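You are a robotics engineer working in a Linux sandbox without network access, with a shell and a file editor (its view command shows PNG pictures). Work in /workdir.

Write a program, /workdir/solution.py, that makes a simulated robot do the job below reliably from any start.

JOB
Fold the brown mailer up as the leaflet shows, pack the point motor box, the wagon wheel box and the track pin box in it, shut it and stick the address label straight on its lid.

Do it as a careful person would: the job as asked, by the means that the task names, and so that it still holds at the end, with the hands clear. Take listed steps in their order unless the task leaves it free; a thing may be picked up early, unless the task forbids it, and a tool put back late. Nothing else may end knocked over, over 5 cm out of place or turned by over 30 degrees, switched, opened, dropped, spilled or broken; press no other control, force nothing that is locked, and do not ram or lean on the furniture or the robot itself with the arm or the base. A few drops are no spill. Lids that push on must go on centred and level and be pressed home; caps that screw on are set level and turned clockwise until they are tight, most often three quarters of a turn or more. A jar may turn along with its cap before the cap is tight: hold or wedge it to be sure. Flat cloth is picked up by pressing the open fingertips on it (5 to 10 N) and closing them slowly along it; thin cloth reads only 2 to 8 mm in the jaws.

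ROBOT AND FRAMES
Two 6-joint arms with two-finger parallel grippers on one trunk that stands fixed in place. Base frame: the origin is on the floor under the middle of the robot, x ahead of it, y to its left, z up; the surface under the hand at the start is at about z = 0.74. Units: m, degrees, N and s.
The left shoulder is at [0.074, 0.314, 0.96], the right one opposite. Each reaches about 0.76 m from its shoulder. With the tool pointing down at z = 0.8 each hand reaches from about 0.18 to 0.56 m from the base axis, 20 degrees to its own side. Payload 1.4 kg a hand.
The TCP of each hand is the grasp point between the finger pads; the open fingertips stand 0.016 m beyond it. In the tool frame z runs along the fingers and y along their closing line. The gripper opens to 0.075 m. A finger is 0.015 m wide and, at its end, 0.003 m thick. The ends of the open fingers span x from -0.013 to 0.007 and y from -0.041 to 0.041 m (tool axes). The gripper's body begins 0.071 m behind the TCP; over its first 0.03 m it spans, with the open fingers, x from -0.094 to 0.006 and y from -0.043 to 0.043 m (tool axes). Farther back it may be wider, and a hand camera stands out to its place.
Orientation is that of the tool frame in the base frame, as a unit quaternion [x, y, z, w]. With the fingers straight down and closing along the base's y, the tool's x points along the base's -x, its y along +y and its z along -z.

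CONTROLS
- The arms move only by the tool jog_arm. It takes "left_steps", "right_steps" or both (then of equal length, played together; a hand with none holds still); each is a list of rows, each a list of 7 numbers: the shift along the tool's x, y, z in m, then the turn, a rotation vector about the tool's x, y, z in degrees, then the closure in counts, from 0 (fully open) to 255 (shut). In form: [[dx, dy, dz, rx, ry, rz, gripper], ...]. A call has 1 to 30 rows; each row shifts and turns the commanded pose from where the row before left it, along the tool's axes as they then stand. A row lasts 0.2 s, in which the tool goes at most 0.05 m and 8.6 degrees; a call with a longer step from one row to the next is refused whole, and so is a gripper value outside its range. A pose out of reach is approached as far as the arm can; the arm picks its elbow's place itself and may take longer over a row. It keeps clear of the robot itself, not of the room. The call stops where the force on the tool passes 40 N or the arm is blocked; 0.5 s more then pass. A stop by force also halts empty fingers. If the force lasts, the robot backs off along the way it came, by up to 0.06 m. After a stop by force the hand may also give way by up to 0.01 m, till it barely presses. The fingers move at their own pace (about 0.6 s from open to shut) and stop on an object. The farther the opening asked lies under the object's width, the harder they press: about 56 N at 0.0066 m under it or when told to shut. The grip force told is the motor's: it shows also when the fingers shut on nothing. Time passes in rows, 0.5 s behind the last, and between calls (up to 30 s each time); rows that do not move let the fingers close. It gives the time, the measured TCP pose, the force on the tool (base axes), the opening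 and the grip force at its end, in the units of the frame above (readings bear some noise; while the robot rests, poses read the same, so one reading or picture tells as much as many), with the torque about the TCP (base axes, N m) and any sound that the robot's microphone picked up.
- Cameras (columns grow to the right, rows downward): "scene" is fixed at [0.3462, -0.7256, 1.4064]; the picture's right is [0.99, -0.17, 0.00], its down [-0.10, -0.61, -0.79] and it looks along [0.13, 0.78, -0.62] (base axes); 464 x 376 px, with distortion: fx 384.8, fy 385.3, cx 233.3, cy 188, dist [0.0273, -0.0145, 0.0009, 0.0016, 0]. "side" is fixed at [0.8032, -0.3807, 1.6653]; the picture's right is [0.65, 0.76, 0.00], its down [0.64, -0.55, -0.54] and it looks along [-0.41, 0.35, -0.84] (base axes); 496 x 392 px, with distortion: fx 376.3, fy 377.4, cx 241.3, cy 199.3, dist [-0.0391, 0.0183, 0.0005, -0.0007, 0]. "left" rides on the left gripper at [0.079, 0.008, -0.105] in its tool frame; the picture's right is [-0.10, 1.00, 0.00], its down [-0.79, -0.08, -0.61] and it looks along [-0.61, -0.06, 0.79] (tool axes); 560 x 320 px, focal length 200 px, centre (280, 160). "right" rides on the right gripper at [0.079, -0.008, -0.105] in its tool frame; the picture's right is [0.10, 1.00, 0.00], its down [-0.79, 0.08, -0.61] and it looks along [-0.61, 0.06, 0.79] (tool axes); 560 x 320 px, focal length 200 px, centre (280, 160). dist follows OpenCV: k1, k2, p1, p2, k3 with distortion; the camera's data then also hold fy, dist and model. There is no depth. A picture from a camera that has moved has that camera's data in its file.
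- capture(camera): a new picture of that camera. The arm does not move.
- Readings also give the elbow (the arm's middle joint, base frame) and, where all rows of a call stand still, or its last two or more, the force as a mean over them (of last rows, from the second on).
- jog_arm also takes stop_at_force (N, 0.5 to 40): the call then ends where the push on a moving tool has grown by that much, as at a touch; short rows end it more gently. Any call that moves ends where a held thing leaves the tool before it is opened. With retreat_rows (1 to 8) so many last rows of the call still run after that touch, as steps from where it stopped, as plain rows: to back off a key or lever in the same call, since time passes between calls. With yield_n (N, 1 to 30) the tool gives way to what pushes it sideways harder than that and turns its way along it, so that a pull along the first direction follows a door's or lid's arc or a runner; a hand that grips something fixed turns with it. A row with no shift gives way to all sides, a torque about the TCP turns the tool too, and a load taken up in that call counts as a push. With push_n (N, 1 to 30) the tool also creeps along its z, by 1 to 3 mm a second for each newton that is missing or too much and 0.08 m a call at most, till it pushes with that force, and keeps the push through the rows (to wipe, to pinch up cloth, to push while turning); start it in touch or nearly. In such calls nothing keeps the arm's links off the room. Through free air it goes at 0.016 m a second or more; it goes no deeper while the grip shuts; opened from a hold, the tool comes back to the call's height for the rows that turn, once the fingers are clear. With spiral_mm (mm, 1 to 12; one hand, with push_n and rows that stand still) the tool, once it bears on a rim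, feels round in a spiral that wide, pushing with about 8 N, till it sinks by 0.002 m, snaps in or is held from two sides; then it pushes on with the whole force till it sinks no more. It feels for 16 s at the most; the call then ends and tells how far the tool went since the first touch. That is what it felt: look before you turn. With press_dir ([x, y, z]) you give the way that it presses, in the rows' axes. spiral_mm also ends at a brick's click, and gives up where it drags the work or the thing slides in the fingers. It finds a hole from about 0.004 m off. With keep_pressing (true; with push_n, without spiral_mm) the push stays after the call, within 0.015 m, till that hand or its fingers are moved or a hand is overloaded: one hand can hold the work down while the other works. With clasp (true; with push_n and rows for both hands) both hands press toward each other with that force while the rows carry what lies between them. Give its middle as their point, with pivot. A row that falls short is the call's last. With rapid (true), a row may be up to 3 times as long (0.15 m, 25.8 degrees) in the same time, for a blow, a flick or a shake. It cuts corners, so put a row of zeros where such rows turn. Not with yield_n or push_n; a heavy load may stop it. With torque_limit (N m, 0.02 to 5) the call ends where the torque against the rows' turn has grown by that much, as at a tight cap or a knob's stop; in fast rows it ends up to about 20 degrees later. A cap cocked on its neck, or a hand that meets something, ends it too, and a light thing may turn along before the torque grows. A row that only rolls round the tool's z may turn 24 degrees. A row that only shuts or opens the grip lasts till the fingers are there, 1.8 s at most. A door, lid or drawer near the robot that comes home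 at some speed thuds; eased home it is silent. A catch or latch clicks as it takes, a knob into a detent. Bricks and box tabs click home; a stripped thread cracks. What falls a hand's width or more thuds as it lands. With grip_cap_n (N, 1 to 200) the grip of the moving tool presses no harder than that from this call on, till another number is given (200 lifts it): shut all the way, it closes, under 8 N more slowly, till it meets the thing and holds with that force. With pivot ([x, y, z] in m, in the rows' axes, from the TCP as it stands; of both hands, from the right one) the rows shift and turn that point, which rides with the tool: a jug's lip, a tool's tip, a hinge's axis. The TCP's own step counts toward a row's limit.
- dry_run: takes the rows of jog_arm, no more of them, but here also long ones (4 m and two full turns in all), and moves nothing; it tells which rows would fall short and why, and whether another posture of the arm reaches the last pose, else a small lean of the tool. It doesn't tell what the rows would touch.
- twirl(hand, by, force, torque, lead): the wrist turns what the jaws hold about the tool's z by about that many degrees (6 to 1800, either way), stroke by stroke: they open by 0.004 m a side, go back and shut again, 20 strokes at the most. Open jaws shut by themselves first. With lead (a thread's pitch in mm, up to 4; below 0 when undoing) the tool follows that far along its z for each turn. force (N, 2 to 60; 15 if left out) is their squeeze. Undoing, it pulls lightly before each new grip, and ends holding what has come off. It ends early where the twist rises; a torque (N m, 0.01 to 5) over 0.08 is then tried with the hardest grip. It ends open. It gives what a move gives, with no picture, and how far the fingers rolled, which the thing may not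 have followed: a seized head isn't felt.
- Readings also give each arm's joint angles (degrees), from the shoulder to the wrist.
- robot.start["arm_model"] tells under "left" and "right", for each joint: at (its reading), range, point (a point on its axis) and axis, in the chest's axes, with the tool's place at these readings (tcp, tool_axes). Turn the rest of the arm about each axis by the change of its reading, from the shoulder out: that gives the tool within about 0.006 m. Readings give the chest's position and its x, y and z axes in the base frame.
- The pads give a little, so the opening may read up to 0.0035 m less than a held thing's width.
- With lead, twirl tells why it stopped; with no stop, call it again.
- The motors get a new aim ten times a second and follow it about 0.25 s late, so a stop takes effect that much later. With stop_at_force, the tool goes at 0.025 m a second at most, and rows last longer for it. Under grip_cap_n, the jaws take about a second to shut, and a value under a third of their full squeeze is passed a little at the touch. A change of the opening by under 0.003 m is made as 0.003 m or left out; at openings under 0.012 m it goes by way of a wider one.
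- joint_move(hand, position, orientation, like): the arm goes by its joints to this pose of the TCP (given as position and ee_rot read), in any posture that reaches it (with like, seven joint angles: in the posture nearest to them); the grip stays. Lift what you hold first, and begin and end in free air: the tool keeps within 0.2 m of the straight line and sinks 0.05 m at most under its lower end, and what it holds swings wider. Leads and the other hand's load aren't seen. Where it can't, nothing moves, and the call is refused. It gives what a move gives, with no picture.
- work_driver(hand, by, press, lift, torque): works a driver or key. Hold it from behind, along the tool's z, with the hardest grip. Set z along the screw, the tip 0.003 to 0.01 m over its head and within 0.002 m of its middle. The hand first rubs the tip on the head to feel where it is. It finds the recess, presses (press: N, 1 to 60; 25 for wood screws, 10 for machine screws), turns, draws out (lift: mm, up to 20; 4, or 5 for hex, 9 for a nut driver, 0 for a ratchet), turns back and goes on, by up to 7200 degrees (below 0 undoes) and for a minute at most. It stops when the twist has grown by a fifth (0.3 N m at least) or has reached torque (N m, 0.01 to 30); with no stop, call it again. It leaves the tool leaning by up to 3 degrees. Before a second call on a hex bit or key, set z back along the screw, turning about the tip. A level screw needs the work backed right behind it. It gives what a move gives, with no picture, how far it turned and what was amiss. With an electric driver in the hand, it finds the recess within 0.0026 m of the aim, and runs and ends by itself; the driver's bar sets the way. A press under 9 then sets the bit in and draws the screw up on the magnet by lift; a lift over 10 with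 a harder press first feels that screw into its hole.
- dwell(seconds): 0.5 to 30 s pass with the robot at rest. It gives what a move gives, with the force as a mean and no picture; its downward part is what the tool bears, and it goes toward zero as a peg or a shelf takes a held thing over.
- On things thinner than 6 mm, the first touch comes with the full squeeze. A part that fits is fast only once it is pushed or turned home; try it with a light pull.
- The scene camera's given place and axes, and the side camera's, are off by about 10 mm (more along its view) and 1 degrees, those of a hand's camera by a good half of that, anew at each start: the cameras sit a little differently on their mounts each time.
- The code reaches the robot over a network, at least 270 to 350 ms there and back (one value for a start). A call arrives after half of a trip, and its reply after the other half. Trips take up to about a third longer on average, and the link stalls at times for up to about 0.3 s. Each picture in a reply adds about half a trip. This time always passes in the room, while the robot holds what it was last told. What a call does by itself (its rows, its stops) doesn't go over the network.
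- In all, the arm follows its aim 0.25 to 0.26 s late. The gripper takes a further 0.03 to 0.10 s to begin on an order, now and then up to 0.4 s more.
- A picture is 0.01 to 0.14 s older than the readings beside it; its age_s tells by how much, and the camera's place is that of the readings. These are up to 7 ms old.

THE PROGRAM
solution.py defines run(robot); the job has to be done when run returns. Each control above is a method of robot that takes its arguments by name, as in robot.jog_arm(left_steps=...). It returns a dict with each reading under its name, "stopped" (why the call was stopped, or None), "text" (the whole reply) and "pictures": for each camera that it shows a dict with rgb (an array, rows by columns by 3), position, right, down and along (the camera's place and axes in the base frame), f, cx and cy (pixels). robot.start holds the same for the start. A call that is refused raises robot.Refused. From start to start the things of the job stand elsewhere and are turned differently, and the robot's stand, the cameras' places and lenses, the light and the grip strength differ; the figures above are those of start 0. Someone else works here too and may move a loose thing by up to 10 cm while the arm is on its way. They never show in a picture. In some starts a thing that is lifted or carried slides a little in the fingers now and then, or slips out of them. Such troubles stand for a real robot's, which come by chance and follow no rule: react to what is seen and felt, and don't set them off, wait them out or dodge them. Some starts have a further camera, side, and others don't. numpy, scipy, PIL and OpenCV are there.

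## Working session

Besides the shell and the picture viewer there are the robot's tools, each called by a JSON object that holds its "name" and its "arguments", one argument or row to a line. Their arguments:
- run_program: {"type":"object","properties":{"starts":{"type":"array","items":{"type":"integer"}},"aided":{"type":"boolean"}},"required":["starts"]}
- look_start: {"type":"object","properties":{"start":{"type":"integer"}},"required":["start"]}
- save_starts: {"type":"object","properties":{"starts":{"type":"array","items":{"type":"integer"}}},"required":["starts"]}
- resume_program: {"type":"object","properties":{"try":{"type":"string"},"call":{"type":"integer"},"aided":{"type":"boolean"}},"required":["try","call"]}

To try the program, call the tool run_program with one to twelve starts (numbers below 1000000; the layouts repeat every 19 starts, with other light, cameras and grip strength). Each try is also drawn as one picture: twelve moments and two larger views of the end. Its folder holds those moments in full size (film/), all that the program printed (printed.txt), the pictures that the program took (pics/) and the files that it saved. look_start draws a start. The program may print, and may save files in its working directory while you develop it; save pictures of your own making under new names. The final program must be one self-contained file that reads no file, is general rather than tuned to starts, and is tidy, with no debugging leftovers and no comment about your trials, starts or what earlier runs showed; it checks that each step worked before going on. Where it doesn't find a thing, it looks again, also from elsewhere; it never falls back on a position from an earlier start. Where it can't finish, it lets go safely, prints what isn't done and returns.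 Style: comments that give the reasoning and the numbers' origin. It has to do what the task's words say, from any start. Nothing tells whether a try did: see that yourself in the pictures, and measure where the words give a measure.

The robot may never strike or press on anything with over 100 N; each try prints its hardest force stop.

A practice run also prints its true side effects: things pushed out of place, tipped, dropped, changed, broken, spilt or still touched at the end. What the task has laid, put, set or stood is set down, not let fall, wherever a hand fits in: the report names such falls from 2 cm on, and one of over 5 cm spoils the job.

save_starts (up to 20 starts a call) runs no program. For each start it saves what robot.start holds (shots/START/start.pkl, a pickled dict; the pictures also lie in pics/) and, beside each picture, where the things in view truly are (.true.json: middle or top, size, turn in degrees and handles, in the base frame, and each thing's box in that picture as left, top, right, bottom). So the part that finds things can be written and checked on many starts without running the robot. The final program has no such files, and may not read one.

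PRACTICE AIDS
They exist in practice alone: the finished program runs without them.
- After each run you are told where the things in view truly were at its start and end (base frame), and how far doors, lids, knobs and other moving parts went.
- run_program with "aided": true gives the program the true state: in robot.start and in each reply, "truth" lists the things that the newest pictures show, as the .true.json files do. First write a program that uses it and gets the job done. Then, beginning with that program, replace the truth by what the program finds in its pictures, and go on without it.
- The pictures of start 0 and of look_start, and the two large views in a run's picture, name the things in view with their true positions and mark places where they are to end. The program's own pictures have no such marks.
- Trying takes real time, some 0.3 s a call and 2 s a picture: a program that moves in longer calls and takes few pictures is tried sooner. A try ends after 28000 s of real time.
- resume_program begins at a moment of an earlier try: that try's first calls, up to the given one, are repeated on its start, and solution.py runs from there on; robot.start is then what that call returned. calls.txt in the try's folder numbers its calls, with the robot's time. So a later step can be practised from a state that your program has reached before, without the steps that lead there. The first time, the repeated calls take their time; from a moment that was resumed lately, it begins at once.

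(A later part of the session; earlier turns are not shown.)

```bash
cd /workdir; cat v/log.txt
```

```text
[150] down [-139.4   54.6    1.5] [-1.3  1.   5.2] w40 Fwall=6 M=[383, -13, 741],-1,t0
[152] in [-125.4   55.2    2.3] [-3.5  0.6 -0.2] w40 Fwall=7 M=[383, -13, 741],-1,t0
[154] a10 [-124.6   54.8    8.9] [-1.6 -0.2 -1.1] w40 Fwall=12 M=[383, -13, 741],-1,t0
[156] a20 [-122.3   55.3   17.9] [-2.4 -0.5 -1. ] w40 Fwall=19 M=[383, -13, 742],-1,t0
[158] a30 [-118.6   55.6   25.8] [-5.3 -1.6 -2.8] w40 Fwall=25 M=[383, -13, 742],-1,t0
[161] top90 [-64.1  57.4  54.3] [-3.8  1.1 -0.3] w40 Fwall=82 M=[383, -13, 741],-1,t0
[163]   off [-107.6   53.7   34. ] [-0.5  0.2  1. ] w40 Fwall=44 M=[383, -13, 741],-1,t0
[166] top130 [-24.8  55.9  45.3] [-3.7  0.6  1.4] w40 Fwall=128 M=[383, -13, 741],-1,t0
[168]   off [-105.5   53.    33.9] [-0.2  1.6 -0.3] w40 Fwall=70 M=[383, -13, 741],-1,t0
[171] top150 [-12.8  56.6  34.1] [-3.7  2.6 11.7] w40 Fwall=146 LFear=-24 RFear=-24 M=[383, -13, 741],-1,t0
[173]   off [-104.5   53.4   34.9] [-0.3  1.8  0.2] w40 Fwall=71 LFear=-9 RFear=-9 M=[383, -13, 741],-1,t0
[176] top165 [-4.9 54.9 22.3] [-3.2  2.7 13.8] w40 Fwall=160 LFear=-74 RFear=-74 M=[383, -13, 741],-1,t0
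[178]   off [-96.6  52.9  38.5] [3.1 0.3 4.5] w40 Fwall=79 LFear=-39 RFear=-39 M=[383, -13, 742],-1,t0
   STOP 179 stopped in row 16 (left hand): the force on the tool passed its limit at 44 N (the readings are from after the
[182] end [-5.4 53.5 24. ] [0.2 1.2 8.2] w40 Fwall=159 LFear=-73 RFear=-73 M=[383, -13, 741],-1,t0
CHECK front 182
```

View /workdir/v/sheet.png

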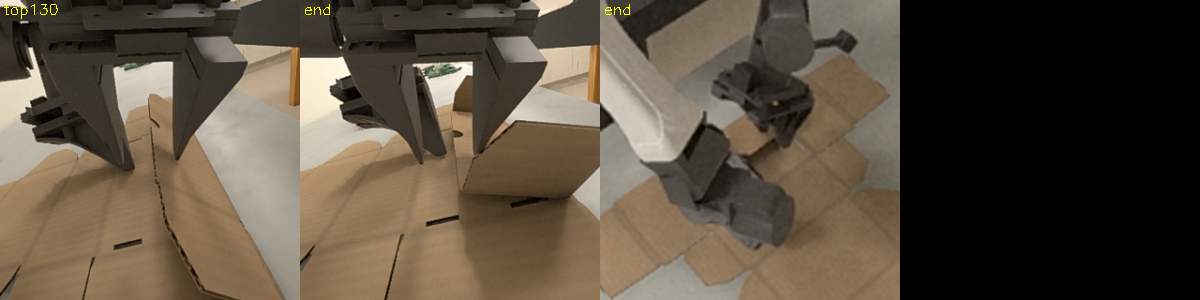

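```bash
cd /workdir; wc -l src/*.py dev.py; cat src/a_geom.py
```

```text
  186 src/a_geom.py
  293 src/b_arm.py
   54 src/c_mailer.py
  247 src/d_see.py
   95 dev.py
  875 total
from functools import cache

import cv2
import numpy as np
from scipy.spatial import ConvexHull
from scipy.spatial.transform import Rotation

# Lengths are in mm and angles in degrees unless a name says otherwise; poses are 4 x 4 matrices.
TABLE = 740.0                       # height of the table top, from the task
HANDS = ("left", "right")
SIDE = {"left": 1, "right": -1}     # sign of y on each hand's own side
UP = np.array([0.0, 0.0, 1.0])


class Trouble(Exception):
    """A step did not work and cannot be put right."""


# ---------------------------------------------------------------- poses

def unit(v):
    v = np.asarray(v, float)
    return v / np.maximum(np.linalg.norm(v, axis=-1, keepdims=True), 1e-12)


def turn(vector):
    """Rotation matrix of a rotation vector in degrees."""
    return cv2.Rodrigues(np.radians(np.asarray(vector, float)))[0]


def turn_of(R):
    """Rotation vector, in degrees, of a rotation matrix."""
    return Rotation.from_matrix(R[:3, :3]).as_rotvec(degrees=True)


def pose(p=(0, 0, 0), R=np.eye(3)):
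    T = np.eye(4)
    T[:3, :3], T[:3, 3] = R, p
    return T


def shift(x):
    """Pose of three shifts and a rotation vector."""
    return pose(x[:3], turn(x[3:6]))


def about(point, axis, angle):
    R = turn(np.multiply(axis, angle))
    return pose(point - R @ point, R)


def inverse(T):
    return pose(-T[:3, :3].T @ T[:3, 3], T[:3, :3].T)


def carry(T, points):
    return np.asarray(points, float) @ T[:3, :3].T + T[:3, 3]


def gap(A, B):
    """Shift and turn (outer axes) that lead from pose A to pose B."""
    return np.r_[B[:3, 3] - A[:3, 3], turn_of(B[:3, :3] @ A[:3, :3].T)]


def between(A, B, t):
    d = gap(A, B) * t
    return pose(A[:3, 3] + d[:3], turn(d[3:]) @ A[:3, :3])


def level(x, y, yaw, z=TABLE):
    return pose((x, y, z), turn((0, 0, yaw)))


def yaw_of(T):
    return np.degrees(np.arctan2(T[1, 0], T[0, 0]))


def wrap(angle, period=360.0):
    return (angle + period / 2) % period - period / 2


def sind(a):
    return np.sin(np.radians(a))


def cosd(a):
    return np.cos(np.radians(a))


def slopes(f, x, step=0.02):
    """Value and Jacobian of f at x, by forward differences."""
    y = f(x)
    return y, np.stack([(f(x + step * e) - y) / step for e in np.eye(len(x))], -1)


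# ---------------------------------------------------------------- solids

def block(x, y, z):
    return np.array([(a, b, c) for a in x for b in y for c in z], float)


class Solid:
    """Convex pieces, kept as their faces' planes and as points along their edges."""

    def __init__(self, pieces, spacing=7.0):
        self.pieces, planes, points = pieces, [], []
        for piece in pieces:
            hull = ConvexHull(piece)
            planes.append(np.unique(hull.equations.round(4), axis=0))
            for face, plane, others in zip(hull.simplices, hull.equations, hull.neighbors):
                for k in range(3):
                    a, b = face[k - 1], face[k - 2]
                    if plane[:3] @ hull.equations[others[k], :3] < 0.99:
                        a, b = piece[min(a, b)], piece[max(a, b)]
                        points.append(np.linspace(a, b, 2 + int(np.linalg.norm(b - a) / spacing)))
        self.planes, self.firsts = np.vstack(planes), np.cumsum([0] + [len(p) for p in planes[:-1]])
        self.points = np.unique(np.vstack(points).round(1), axis=0)
        self.middle = (self.points.min(0) + self.points.max(0)) / 2
        self.radius = np.linalg.norm(self.points - self.middle, axis=1).max()

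    def distance(self, points):
        """A lower bound on each point's distance, exact in front of a face; below zero inside."""
        return np.maximum.reduceat(self.planes[:, :3] @ points.T + self.planes[:, 3:], self.firsts).min(0)


def clearance(a, A, b, B):
    """Room between the solids a and b at the poses A and B."""
    T = inverse(B) @ A
    far = np.linalg.norm(carry(T, a.middle) - b.middle) - a.radius - b.radius
    if far > 25:
        return far
    return min(b.distance(carry(T, a.points)).min(), a.distance(carry(inverse(T), b.points)).min())


# ---------------------------------------------------------------- cameras

class View:
    """One picture with its lens and the camera's pose (x right, y down, z along)."""

    def __init__(self, picture):
        self.rgb = np.asarray(picture["rgb"], np.uint8)
        axes = np.array([picture["right"], picture["down"], picture["along"]], float).T
        self.told = pose(np.multiply(picture["position"], 1000), Rotation.from_matrix(axes).as_matrix())
        self.pose = self.told
        self.f = np.array([picture["f"], picture.get("fy", picture["f"])], float)
        self.centre = np.array([picture["cx"], picture["cy"]], float)
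        self.dist = np.asarray(picture.get("dist", np.zeros(5)), float)
        self.smooth = cv2.GaussianBlur(self.rgb.astype(np.float32), (0, 0), 0.7)
        self.hidden = np.zeros(self.rgb.shape[:2], np.uint8)   # pixels that the robot covers
        self.hand = None

    def pixels(self, points, camera=None):
        q = carry(inverse(self.pose if camera is None else camera), points)
        n = q[..., :2] / np.maximum(q[..., 2:], 1.0)
        if self.dist.any():
            k1, k2, p1, p2, k3 = self.dist[:5]
            x, y = n[..., 0], n[..., 1]
            r2 = np.minimum(x * x + y * y, 1.5)    # the polynomial folds back far outside the picture
            k = 1 + r2 * (k1 + r2 * (k2 + r2 * k3))
            n = np.stack([x * k + 2 * p1 * x * y + p2 * (r2 + 2 * x * x),
                          y * k + p1 * (r2 + 2 * y * y) + 2 * p2 * x * y], -1)
        return n * self.f + self.centre

    def depth(self, points):
        return (np.asarray(points, float) - self.pose[:3, 3]) @ self.pose[:3, 2]

    def on_plane(self, pixels, z):
        K = np.array([[self.f[0], 0, self.centre[0]], [0, self.f[1], self.centre[1]], [0, 0, 1]])
        n = cv2.undistortPoints(np.asarray(pixels, float).reshape(-1, 1, 2), K, self.dist).reshape(-1, 2)
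        rays = np.c_[n, np.ones(len(n))] @ self.pose[:3, :3].T
        return self.pose[:3, 3] + rays * ((z - self.pose[2, 3]) / np.minimum(rays[:, 2:], -1e-3))

    def sample(self, uv, image=None):
        uv = np.clip(uv, -1e4, 1e4).astype(np.float32)
        flat = uv.reshape(-1, uv.shape[-2], 2)
        image = self.smooth if image is None else image
        out = cv2.remap(image, flat[..., 0], flat[..., 1], cv2.INTER_LINEAR, borderMode=cv2.BORDER_REPLICATE)
        return out.reshape(uv.shape[:-1] + image.shape[2:])

    def shows(self, uv, margin=2):
        """Which of these pixels lie in the picture and are not covered by the robot."""
        h, w = self.hidden.shape
        inside = (uv[..., 0] > margin) & (uv[..., 0] < w - 1 - margin)
        inside &= (uv[..., 1] > margin) & (uv[..., 1] < h - 1 - margin)
        ij = np.clip(np.round(uv), 0, [w - 1, h - 1]).astype(int)
        return inside & (self.hidden[ij[..., 1], ij[..., 0]] == 0)
```

```bash
cd /workdir; cat src/b_arm.py src/c_mailer.py
```

```text
# ---------------------------------------------------------------- the arms

JOINTS = [0, 1, 3, 4, 5, 6]         # the third of the seven readings is no joint
TIP = np.array([3.0, 0.0, 16.0])    # middle of the shut fingertips' end, in the tool frame
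OPEN = 75.0

# A finger as its own camera sees it (x, thickness, z): tip, kink and shoulder on the straight
# edge that faces the camera, then two points of the sloping edge behind.
FINGER = np.array([[7.7, 1.6, 10.6], [7.7, 6.3, -15.5], [7.6, 23.9, -57.5], [-1.7, -1.1, 13.6], [-36.8, 0.4, -26.1]])

# What the readings leave out, six numbers each: joint offsets, sag per N m of weight, shift and
# turn of the arm's foot, shift and turn of the camera's mount. The spreads follow the task's text.
ERROR_SPREAD = np.array([1.5, 1.5, 1.5, 1.5, 1.5, 1.5, 0.01, 0.1, 0.2, 1.0, 1.0, 1.0,
                         4, 4, 4, 1, 1, 1, 5, 5, 5, 0.5, 0.5, 0.5])


# Degrees that each joint lags its command per N m of load, as the force readings give it.
GIVE = np.array([0.2, 0.14, 0.15, 2.4, 2.7, 3.5])


def hand_parts(opening):
    """The hand as convex pieces in the tool frame: fingers, body, motor, camera stalk, camera."""
    parts = []
    for s in (1, -1):
        end = [(8, 0, 16), (-2, 0, 16), (8, 2, 16), (-2, 2, 16)]
        kink = [(8, 0, -13), (-27, 0, -13), (8, 6.5, -13), (-27, 4, -13)]
        root = [(8, 0, -56), (-66, 0, -56), (8, 24, -56), (-66, 20, -56)]
        foot = [(8, 0, -72), (-92, 0, -72), (8, 25, -72), (-92, 25, -72)]
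        for a, b in ((end, kink), (kink, root), (root, foot)):
            parts.append((np.array(a + b, float) + (0, opening / 2, 0)) * (1, s, 1))
    ring = [(-44 + 30 * cosd(a), 30 * sind(a), z) for a in range(0, 360, 45) for z in (-101, -200)]
    return parts + [block((-94, 8), (-45, 45), (-101, -66)), np.array(ring),
                    block((-20, 85), (-6, 6), (-122, -108)), block((70, 102), (-20, 20), (-130, -98))]


@cache
def hand_solids(opening):
    """Fingers and the rest of the hand; openings come in whole mm."""
    parts = hand_parts(opening)
    return Solid(parts[:6]), Solid(parts[6:], 12)


class Arm:
    """One arm: its kinematics as read, and the errors that turn a reading into the true pose."""

    def __init__(self, name, start):
        self.name, self.side = name, SIDE[name]
        model, chest = start["arm_model"][name], np.array(start["chest position"]) * 1000
        self.axes = unit(np.array(model["axis"])[JOINTS])
        self.points = np.array(model["point"])[JOINTS] * 1000 + chest
        self.at = np.array(model["at"], float)[JOINTS]
        self.limits = np.array(model["range"], float)[JOINTS]
        tool_axes = Rotation.from_matrix(np.array(model["tool_axes"]).T).as_matrix()
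        self.tool = pose(np.array(model["tcp"]) * 1000 + chest, tool_axes)
        self.lens = inverse(self.tool) @ View(start["pictures"][name]).told
        self.errors = np.zeros(24)
        self.take(start)
        self.command, self.aim_q = self.read, self.q
        self.grip = self.opening

    def take(self, reply):
        """Note the readings of a reply."""
        n = self.name
        self.q = np.array(reply[n + "_joint angles"], float)[JOINTS]
        self.read = pose(np.array(reply[n + "_position"]) * 1000, self.chain(self.q)[0][:3, :3])
        self.force = np.array(reply.get(n + "_mean force", reply[n + "_ft_force"]), float)
        self.opening = reply[n + "_gripper_width"] * 1000

    def chain(self, q):
        """Tool pose, joint axes and points on them at the joint angles q."""
        T, axes, points = np.eye(4), [], []
        for axis, point, angle in zip(self.axes, self.points, q - self.at):
            axes.append(T[:3, :3] @ axis)
            points.append(carry(T, point))
            T = T @ about(point, axis, angle)
        return T @ self.tool, np.array(axes), np.array(points)

    def weight(self, q):
        """Torque of the links' weight on each joint, with rough masses for an arm of this size."""
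        T, axes, at = self.chain(q)
        middles = np.array([at[0], (at[1] + at[2]) / 2, (at[2] + at[3]) / 2, at[4], at[5], carry(T, (-35, 0, -110))])
        newtons = np.triu(np.tile([0, 14.0, 10.0, 4.5, 4.0, 7.0], (6, 1)))
        levers = (newtons @ middles - newtons.sum(1)[:, None] * at) / 1000
        return (np.cross(levers, -UP) * axes).sum(1)

    def true(self, q, errors=None, weight=None):
        e = self.errors if errors is None else errors
        weight = self.weight(q) if weight is None else weight
        foot = pose(self.points[0]) @ shift(e[12:18]) @ pose(-self.points[0])
        return foot @ self.chain(q + e[:6] + e[6:12] * weight)[0]

    def mount(self, errors=None):
        e = self.errors if errors is None else errors
        return pose(self.lens[:3, 3] + e[18:21], turn(e[21:24]) @ self.lens[:3, :3])

    def now(self):
        """True tool pose; the position reading is finer than the joint readings, so it is kept."""
        T = self.true(self.q)
        T[:3, 3] += self.read[:3, 3] - self.chain(self.q)[0][:3, 3]
        return T

    def solve(self, target, q):
        """Joint readings that bring the tool truly to the target, and what is then still amiss (mm)."""
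        q, scale = np.array(q, float), np.r_[1, 1, 1, 3, 3, 3]   # a degree counts like 3 mm
        for _ in range(40):
            miss = gap(self.true(q), target) * scale
            if miss @ miss < 0.003:
                break
            T, axes, at = self.chain(q)
            J = np.r_[np.cross(axes, T[:3, 3] - at).T * np.pi / 180, 3 * axes.T]
            free = np.ones(6, bool)
            for _ in range(2):      # a joint at its end drops out, the others make up for it
                step = np.linalg.solve((J * free).T @ (J * free) + 0.003 * np.eye(6), (J * free).T @ miss)
                free &= (q + step > self.low() - 1e-6) | (q > self.low() + 0.01)
                free &= (q + step < self.high() + 1e-6) | (q < self.high() - 0.01)
            before, q = q, np.clip(q + step * min(1, 25 / max(abs(step).max(), 1e-9)), self.low(), self.high())
            if abs(q - before).max() < 0.003:
                break
        return q, np.linalg.norm(miss)

    def low(self):
        return np.maximum(self.limits[:, 0] + 1.5, [-180, -90, 22, -90, 0, -180])   # the elbow is straight at 14

    def high(self):
        return self.limits[:, 1] - 1.5

    def reach(self, target):
        """Like solve, from a seed that faces the target."""
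        way = target[:2, 3] - self.points[0, :2]
        first = -self.side * np.degrees(np.arctan2(way[1], way[0]))
        return min((self.solve(target, [first, 40, 70, 55, 90, roll]) for roll in (-60, 60)), key=lambda r: r[1])

    def pressing(self, target, force, on=TIP):
        """The command under which the tool stands at the target and presses there with this force (N)."""
        q = self.solve(target, self.aim_q)[0]
        T, axes, at = self.chain(q)
        torque = np.cross(axes, (carry(T, on) - at) / 1000) @ force
        return target @ inverse(T) @ self.chain(q + GIVE * torque)[0]

    def links(self, q):
        """The links from the shoulder to the wrist as a string of balls: their middles and radii."""
        T, _, at = self.chain(q)
        ends = [*at[1:5], carry(T, (-44, 0, -167))]
        return (np.vstack([np.linspace(a, b, n) for a, b, n in zip(ends, ends[1:], (8, 9, 3, 3))]),
                np.repeat([45, 52, 42, 40], (8, 9, 3, 3)))

    def shape(self, q=None, opening=None):
        """The whole arm as convex pieces in the base frame."""
        q = self.q if q is None else q
        T, _, at = self.chain(q)
        true = self.true(q)
        parts = [carry(true, p) for p in hand_parts(self.opening if opening is None else opening)]
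        ball = np.r_[np.eye(3), -np.eye(3), block((-.58, .58), (-.58, .58), (-.58, .58))]
        wrist = carry(T, (-44, 0, -167))
        for a, b, radius in ((at[0], at[1], 55), (at[1], at[2], 50), (at[2], at[3], 62), (at[3], at[4], 48), (at[4], wrist, 48)):
            parts.append(np.r_[a + radius * ball, b + radius * ball] + true[:3, 3] - T[:3, 3])
        return parts


def tool(point, lean=(0, 0), facing=0.0, on=TIP):
    """Tool pose with its point `on` at `point`.

    The fingers hang down with the camera behind them, are turned by `facing` about the vertical,
    and then leant so that they point toward the level vector `lean` by as many degrees as it is long.
    """
    R = turn((lean[1], -lean[0], 0)) @ turn((0, 0, facing)) @ np.diag([-1.0, 1.0, -1.0])
    return pose(np.asarray(point, float) - R @ np.asarray(on, float), R)


class Rig:
    """Moves the hands through true poses and takes pictures."""

    def __init__(self, robot):
        self.robot = robot
        self.arms = {h: Arm(h, robot.start) for h in HANDS}
        self.fixed = {c: np.zeros(6) for c in ("scene", "side") if c in robot.start["pictures"]}
        self.reply = robot.start

    def note(self, reply):
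        self.reply = reply
        for arm in self.arms.values():
            arm.take(reply)
        return reply

    def look(self, camera):
        view = View(self.robot.capture(camera=camera)["pictures"][camera])
        view.name = camera
        if camera in self.arms:
            arm = self.arms[camera]
            view.hand, view.q, view.opening = camera, arm.q, arm.opening
            view.pose = arm.now() @ arm.mount()
        else:
            view.pose = view.told @ shift(self.fixed[camera])
        for arm in self.arms.values():
            for part in arm.shape()[:8 if arm.name == camera else None]:
                cover(view, part)
        view.hidden = cv2.dilate(view.hidden, np.ones((7, 7), np.uint8))
        return view

    def play(self, paths, **options):
        """Run paths of (joint readings, opening), one entry a row; returns why it stopped, if it did."""
        count = max(len(p) for p in paths.values())
        for first in range(0, count, 30):
            rows, ends = {}, {}
            for hand, path in paths.items():
                arm, rows[hand + "_steps"] = self.arms[hand], []
                at = arm.command
                for i in range(first, min(first + 30, count)):
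                    q, opening = path[min(i, len(path) - 1)]
                    to = arm.chain(q)[0]
                    step = inverse(at) @ to
                    counts = round(255 * (1 - np.clip(opening / OPEN, 0, 1)))
                    rows[hand + "_steps"].append([*map(float, step[:3, 3] / 1000), *map(float, turn_of(step)), int(counts)])
                    at = to
                ends[hand] = at, q, opening
            reply = self.note(self.robot.jog_arm(**rows, **options))
            stopped = reply["stopped"] or next((k for k in reply if "out of reach" in k), None)
            for hand, end in ends.items():
                arm = self.arms[hand]
                arm.command, arm.aim_q, arm.grip = (arm.read, arm.q, end[2]) if stopped else end
            if stopped:
                return stopped
        return None

    def plan(self, hand, keys, speed=120.0, spin=36.0, on=TIP, slack=6.0):
        """Rows that lead the point `on` in straight lines through the keys: poses or (pose, opening)."""
        arm = self.arms[hand]
        q, opening, at = arm.aim_q, arm.grip, arm.true(arm.aim_q) @ pose(on)
        path = []
        for key in keys:
            target, wanted = key if isinstance(key, tuple) else (key, opening)
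            target = target @ pose(on)
            d = gap(at, target)
            count = int(np.ceil(max(np.linalg.norm(d[:3]) / min(speed, 200), np.linalg.norm(d[3:]) / spin, 0.01) * 5 - 0.01))
            for i in range(1, count + 1):
                q, miss = arm.solve(between(at, target, i / count) @ pose(-on), q)
                path.append((q, opening + (wanted - opening) * i / count))
            if miss > slack:
                raise Trouble(f"the {hand} hand cannot reach {np.round(target[:3, 3])}, by {miss:.0f} mm")
            at, opening = target, wanted
        return self.thin(arm, path)

    @staticmethod
    def thin(arm, path):
        """Split rows that exceed the allowed 50 mm or 8.6 degrees, or swing a joint by over 12 degrees."""
        out, at, q0 = [], arm.command, arm.aim_q
        for q, opening in path:
            to = arm.chain(q)[0]
            d = gap(at, to)
            count = int(np.ceil(max(np.linalg.norm(d[:3]) / 44, np.linalg.norm(d[3:]) / 7.8, abs(q - q0).max() / 12, 0.1)))
            out += [(q0 + (q - q0) * i / count, opening) for i in range(1, count + 1)]
            at, q0 = to, q
        return out

    def go(self, hand, *keys, speed=120.0, on=TIP, slack=6.0, **options):
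        return self.play({hand: self.plan(hand, keys, speed, on=on, slack=slack)}, **options)

    def swing(self, hand, target, opening=None):
        """Go through free air by even joint motion, which meets no joint's end on the way."""
        arm = self.arms[hand]
        q, miss = arm.reach(target)
        if miss > 25:
            raise Trouble(f"the {hand} hand cannot reach {np.round(target[:3, 3])}, by {miss:.0f} mm")
        steps = [(arm.aim_q + (q - arm.aim_q) * t, arm.grip if opening is None else opening) for t in (0.5, 1.0)]
        return self.play({hand: self.thin(arm, steps)})

    def settle(self, hand, within=0.8, tries=3):
        """In free air, take out what the joints' friction has left between command and reading."""
        arm = self.arms[hand]
        wanted, q = arm.chain(arm.aim_q)[0], arm.aim_q
        for _ in range(tries):
            miss = gap(arm.read @ pose(TIP), wanted @ pose(TIP))
            if np.linalg.norm(miss[:3]) < within and np.linalg.norm(miss[3:]) < 1:
                break
            arm.command, arm.aim_q = arm.read, arm.q
            self.play({hand: self.thin(arm, [(q, arm.grip)])})

    def grasp(self, hand, opening, **options):
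        arm = self.arms[hand]
        return self.play({hand: [(arm.aim_q, opening)]}, **options)


def cover(view, part):
    """Mark the pixels that a convex piece covers; what lies behind the lens is cut off first."""
    depth = view.depth(part) - 5
    ahead, behind = part[depth > 0], part[depth <= 0]
    if len(ahead):
        t = (depth[depth > 0][:, None] / (depth[depth > 0][:, None] - depth[depth <= 0][None]))[..., None]
        cut = (ahead[:, None] + t * (behind[None] - ahead[:, None])).reshape(-1, 3)
        uv = np.clip(view.pixels(np.r_[ahead, cut]), -2e4, 2e4)
        cv2.fillConvexPoly(view.hidden, cv2.convexHull(np.round(uv).astype(np.int32)), 1)


# ---------------------------------------------------------------- the mailer

# The mailer's frame lies on the table under the middle of its floor: x runs from the front wall
# to the lid, y to the left. The blank's measures are taken from pictures of it lying flat.
CARD = 3.0
HALF_X, HALF_Y = 56.5, 93.3         # the floor, crease to crease
WALL = 73.2                         # height of a wall, crease to crease
EAR_Y, LID_Y, LID = 90.0, 82.0, 110.0
STRIP, INNER = 6.8, 71.0            # the top and the inner leaf of a side wall


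def mirrored(half):
    return half + [(x, -y) for x, y in half[::-1]]


def blank():
    """Panels as name: (parent, point on the crease, crease axis, convex outline), parents first."""
    mid, back, top = CARD / 2, HALF_X + WALL, HALF_Y + WALL
    panels = {"floor": (None, None, None, mirrored([(-HALF_X, HALF_Y), (HALF_X, HALF_Y)])),
              "front": ("floor", (-HALF_X, 0, mid), (0, 1, 0), mirrored([(-129.1, EAR_Y), (-HALF_X, EAR_Y)])),
              "back": ("floor", (HALF_X, 0, mid), (0, -1, 0), mirrored([(HALF_X, EAR_Y), (back, EAR_Y)])),
              "lid": ("back", (back, 0, mid), (0, -1, 0), mirrored([(back, LID_Y), (back + LID, LID_Y)])),
              "tuck": ("lid", (back + LID, 0, mid), (0, -1, 0),
                       mirrored([(back + LID, 77.4), (290, 77.4), (302.6, 72.3), (307.9, 59.5)]))}
    ear = [(60.5, EAR_Y), (60.5, 142.1), (111.5, 142.1), (126.3, 118), (127.3, EAR_Y)]
    wing = [(133, LID_Y), (138, 100), (151, 121.5), (165, 134.5), (181, 146), (211, 146), (234, LID_Y)]
    for hand, s in SIDE.items():
        for name, parent, y, outline in (
                ("front ear", "front", EAR_Y, [(-x, y) for x, y in ear]),
                ("back ear", "back", EAR_Y, ear),
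                ("outer", "floor", HALF_Y, [(-58, HALF_Y), (-58, top), (58, top), (58, HALF_Y)]),
                ("top", hand + " outer", top, [(-53, top), (-53, top + STRIP), (53, top + STRIP), (53, top)]),
                ("inner", hand + " top", top + STRIP, [(-52.7, top + STRIP), (-51.8, top + STRIP + INNER),
                                                       (51.8, top + STRIP + INNER), (52.7, top + STRIP)]),
                ("wing", "lid", LID_Y, wing)):
            panels[f"{hand} {name}"] = (parent, (0, s * y, mid), (s, 0, 0), [(a, s * b) for a, b in outline])
    # Outlines run anticlockwise, so that an edge's outward normal lies to its right.
    return {n: (p, None if c is None else np.array(c, float), a,
                cv2.convexHull(np.array(o, np.float32))[:, 0].astype(float)) for n, (p, c, a, o) in panels.items()}


PANELS = blank()
CREASES = [n for n in PANELS if n != "floor"]
SLABS = {n: Solid([np.array([(*p, z) for p in panel[3] for z in (0, CARD)])]) for n, panel in PANELS.items()}


def unfold(angles):
    """Pose of every panel in the mailer's frame, from a dict of crease angles (flat where none is given)."""
    poses = {}
    for name, (parent, point, axis, _) in PANELS.items():
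        poses[name] = np.eye(4) if parent is None else poses[parent] @ about(point, axis, angles.get(name, 0.0))
    return poses
```

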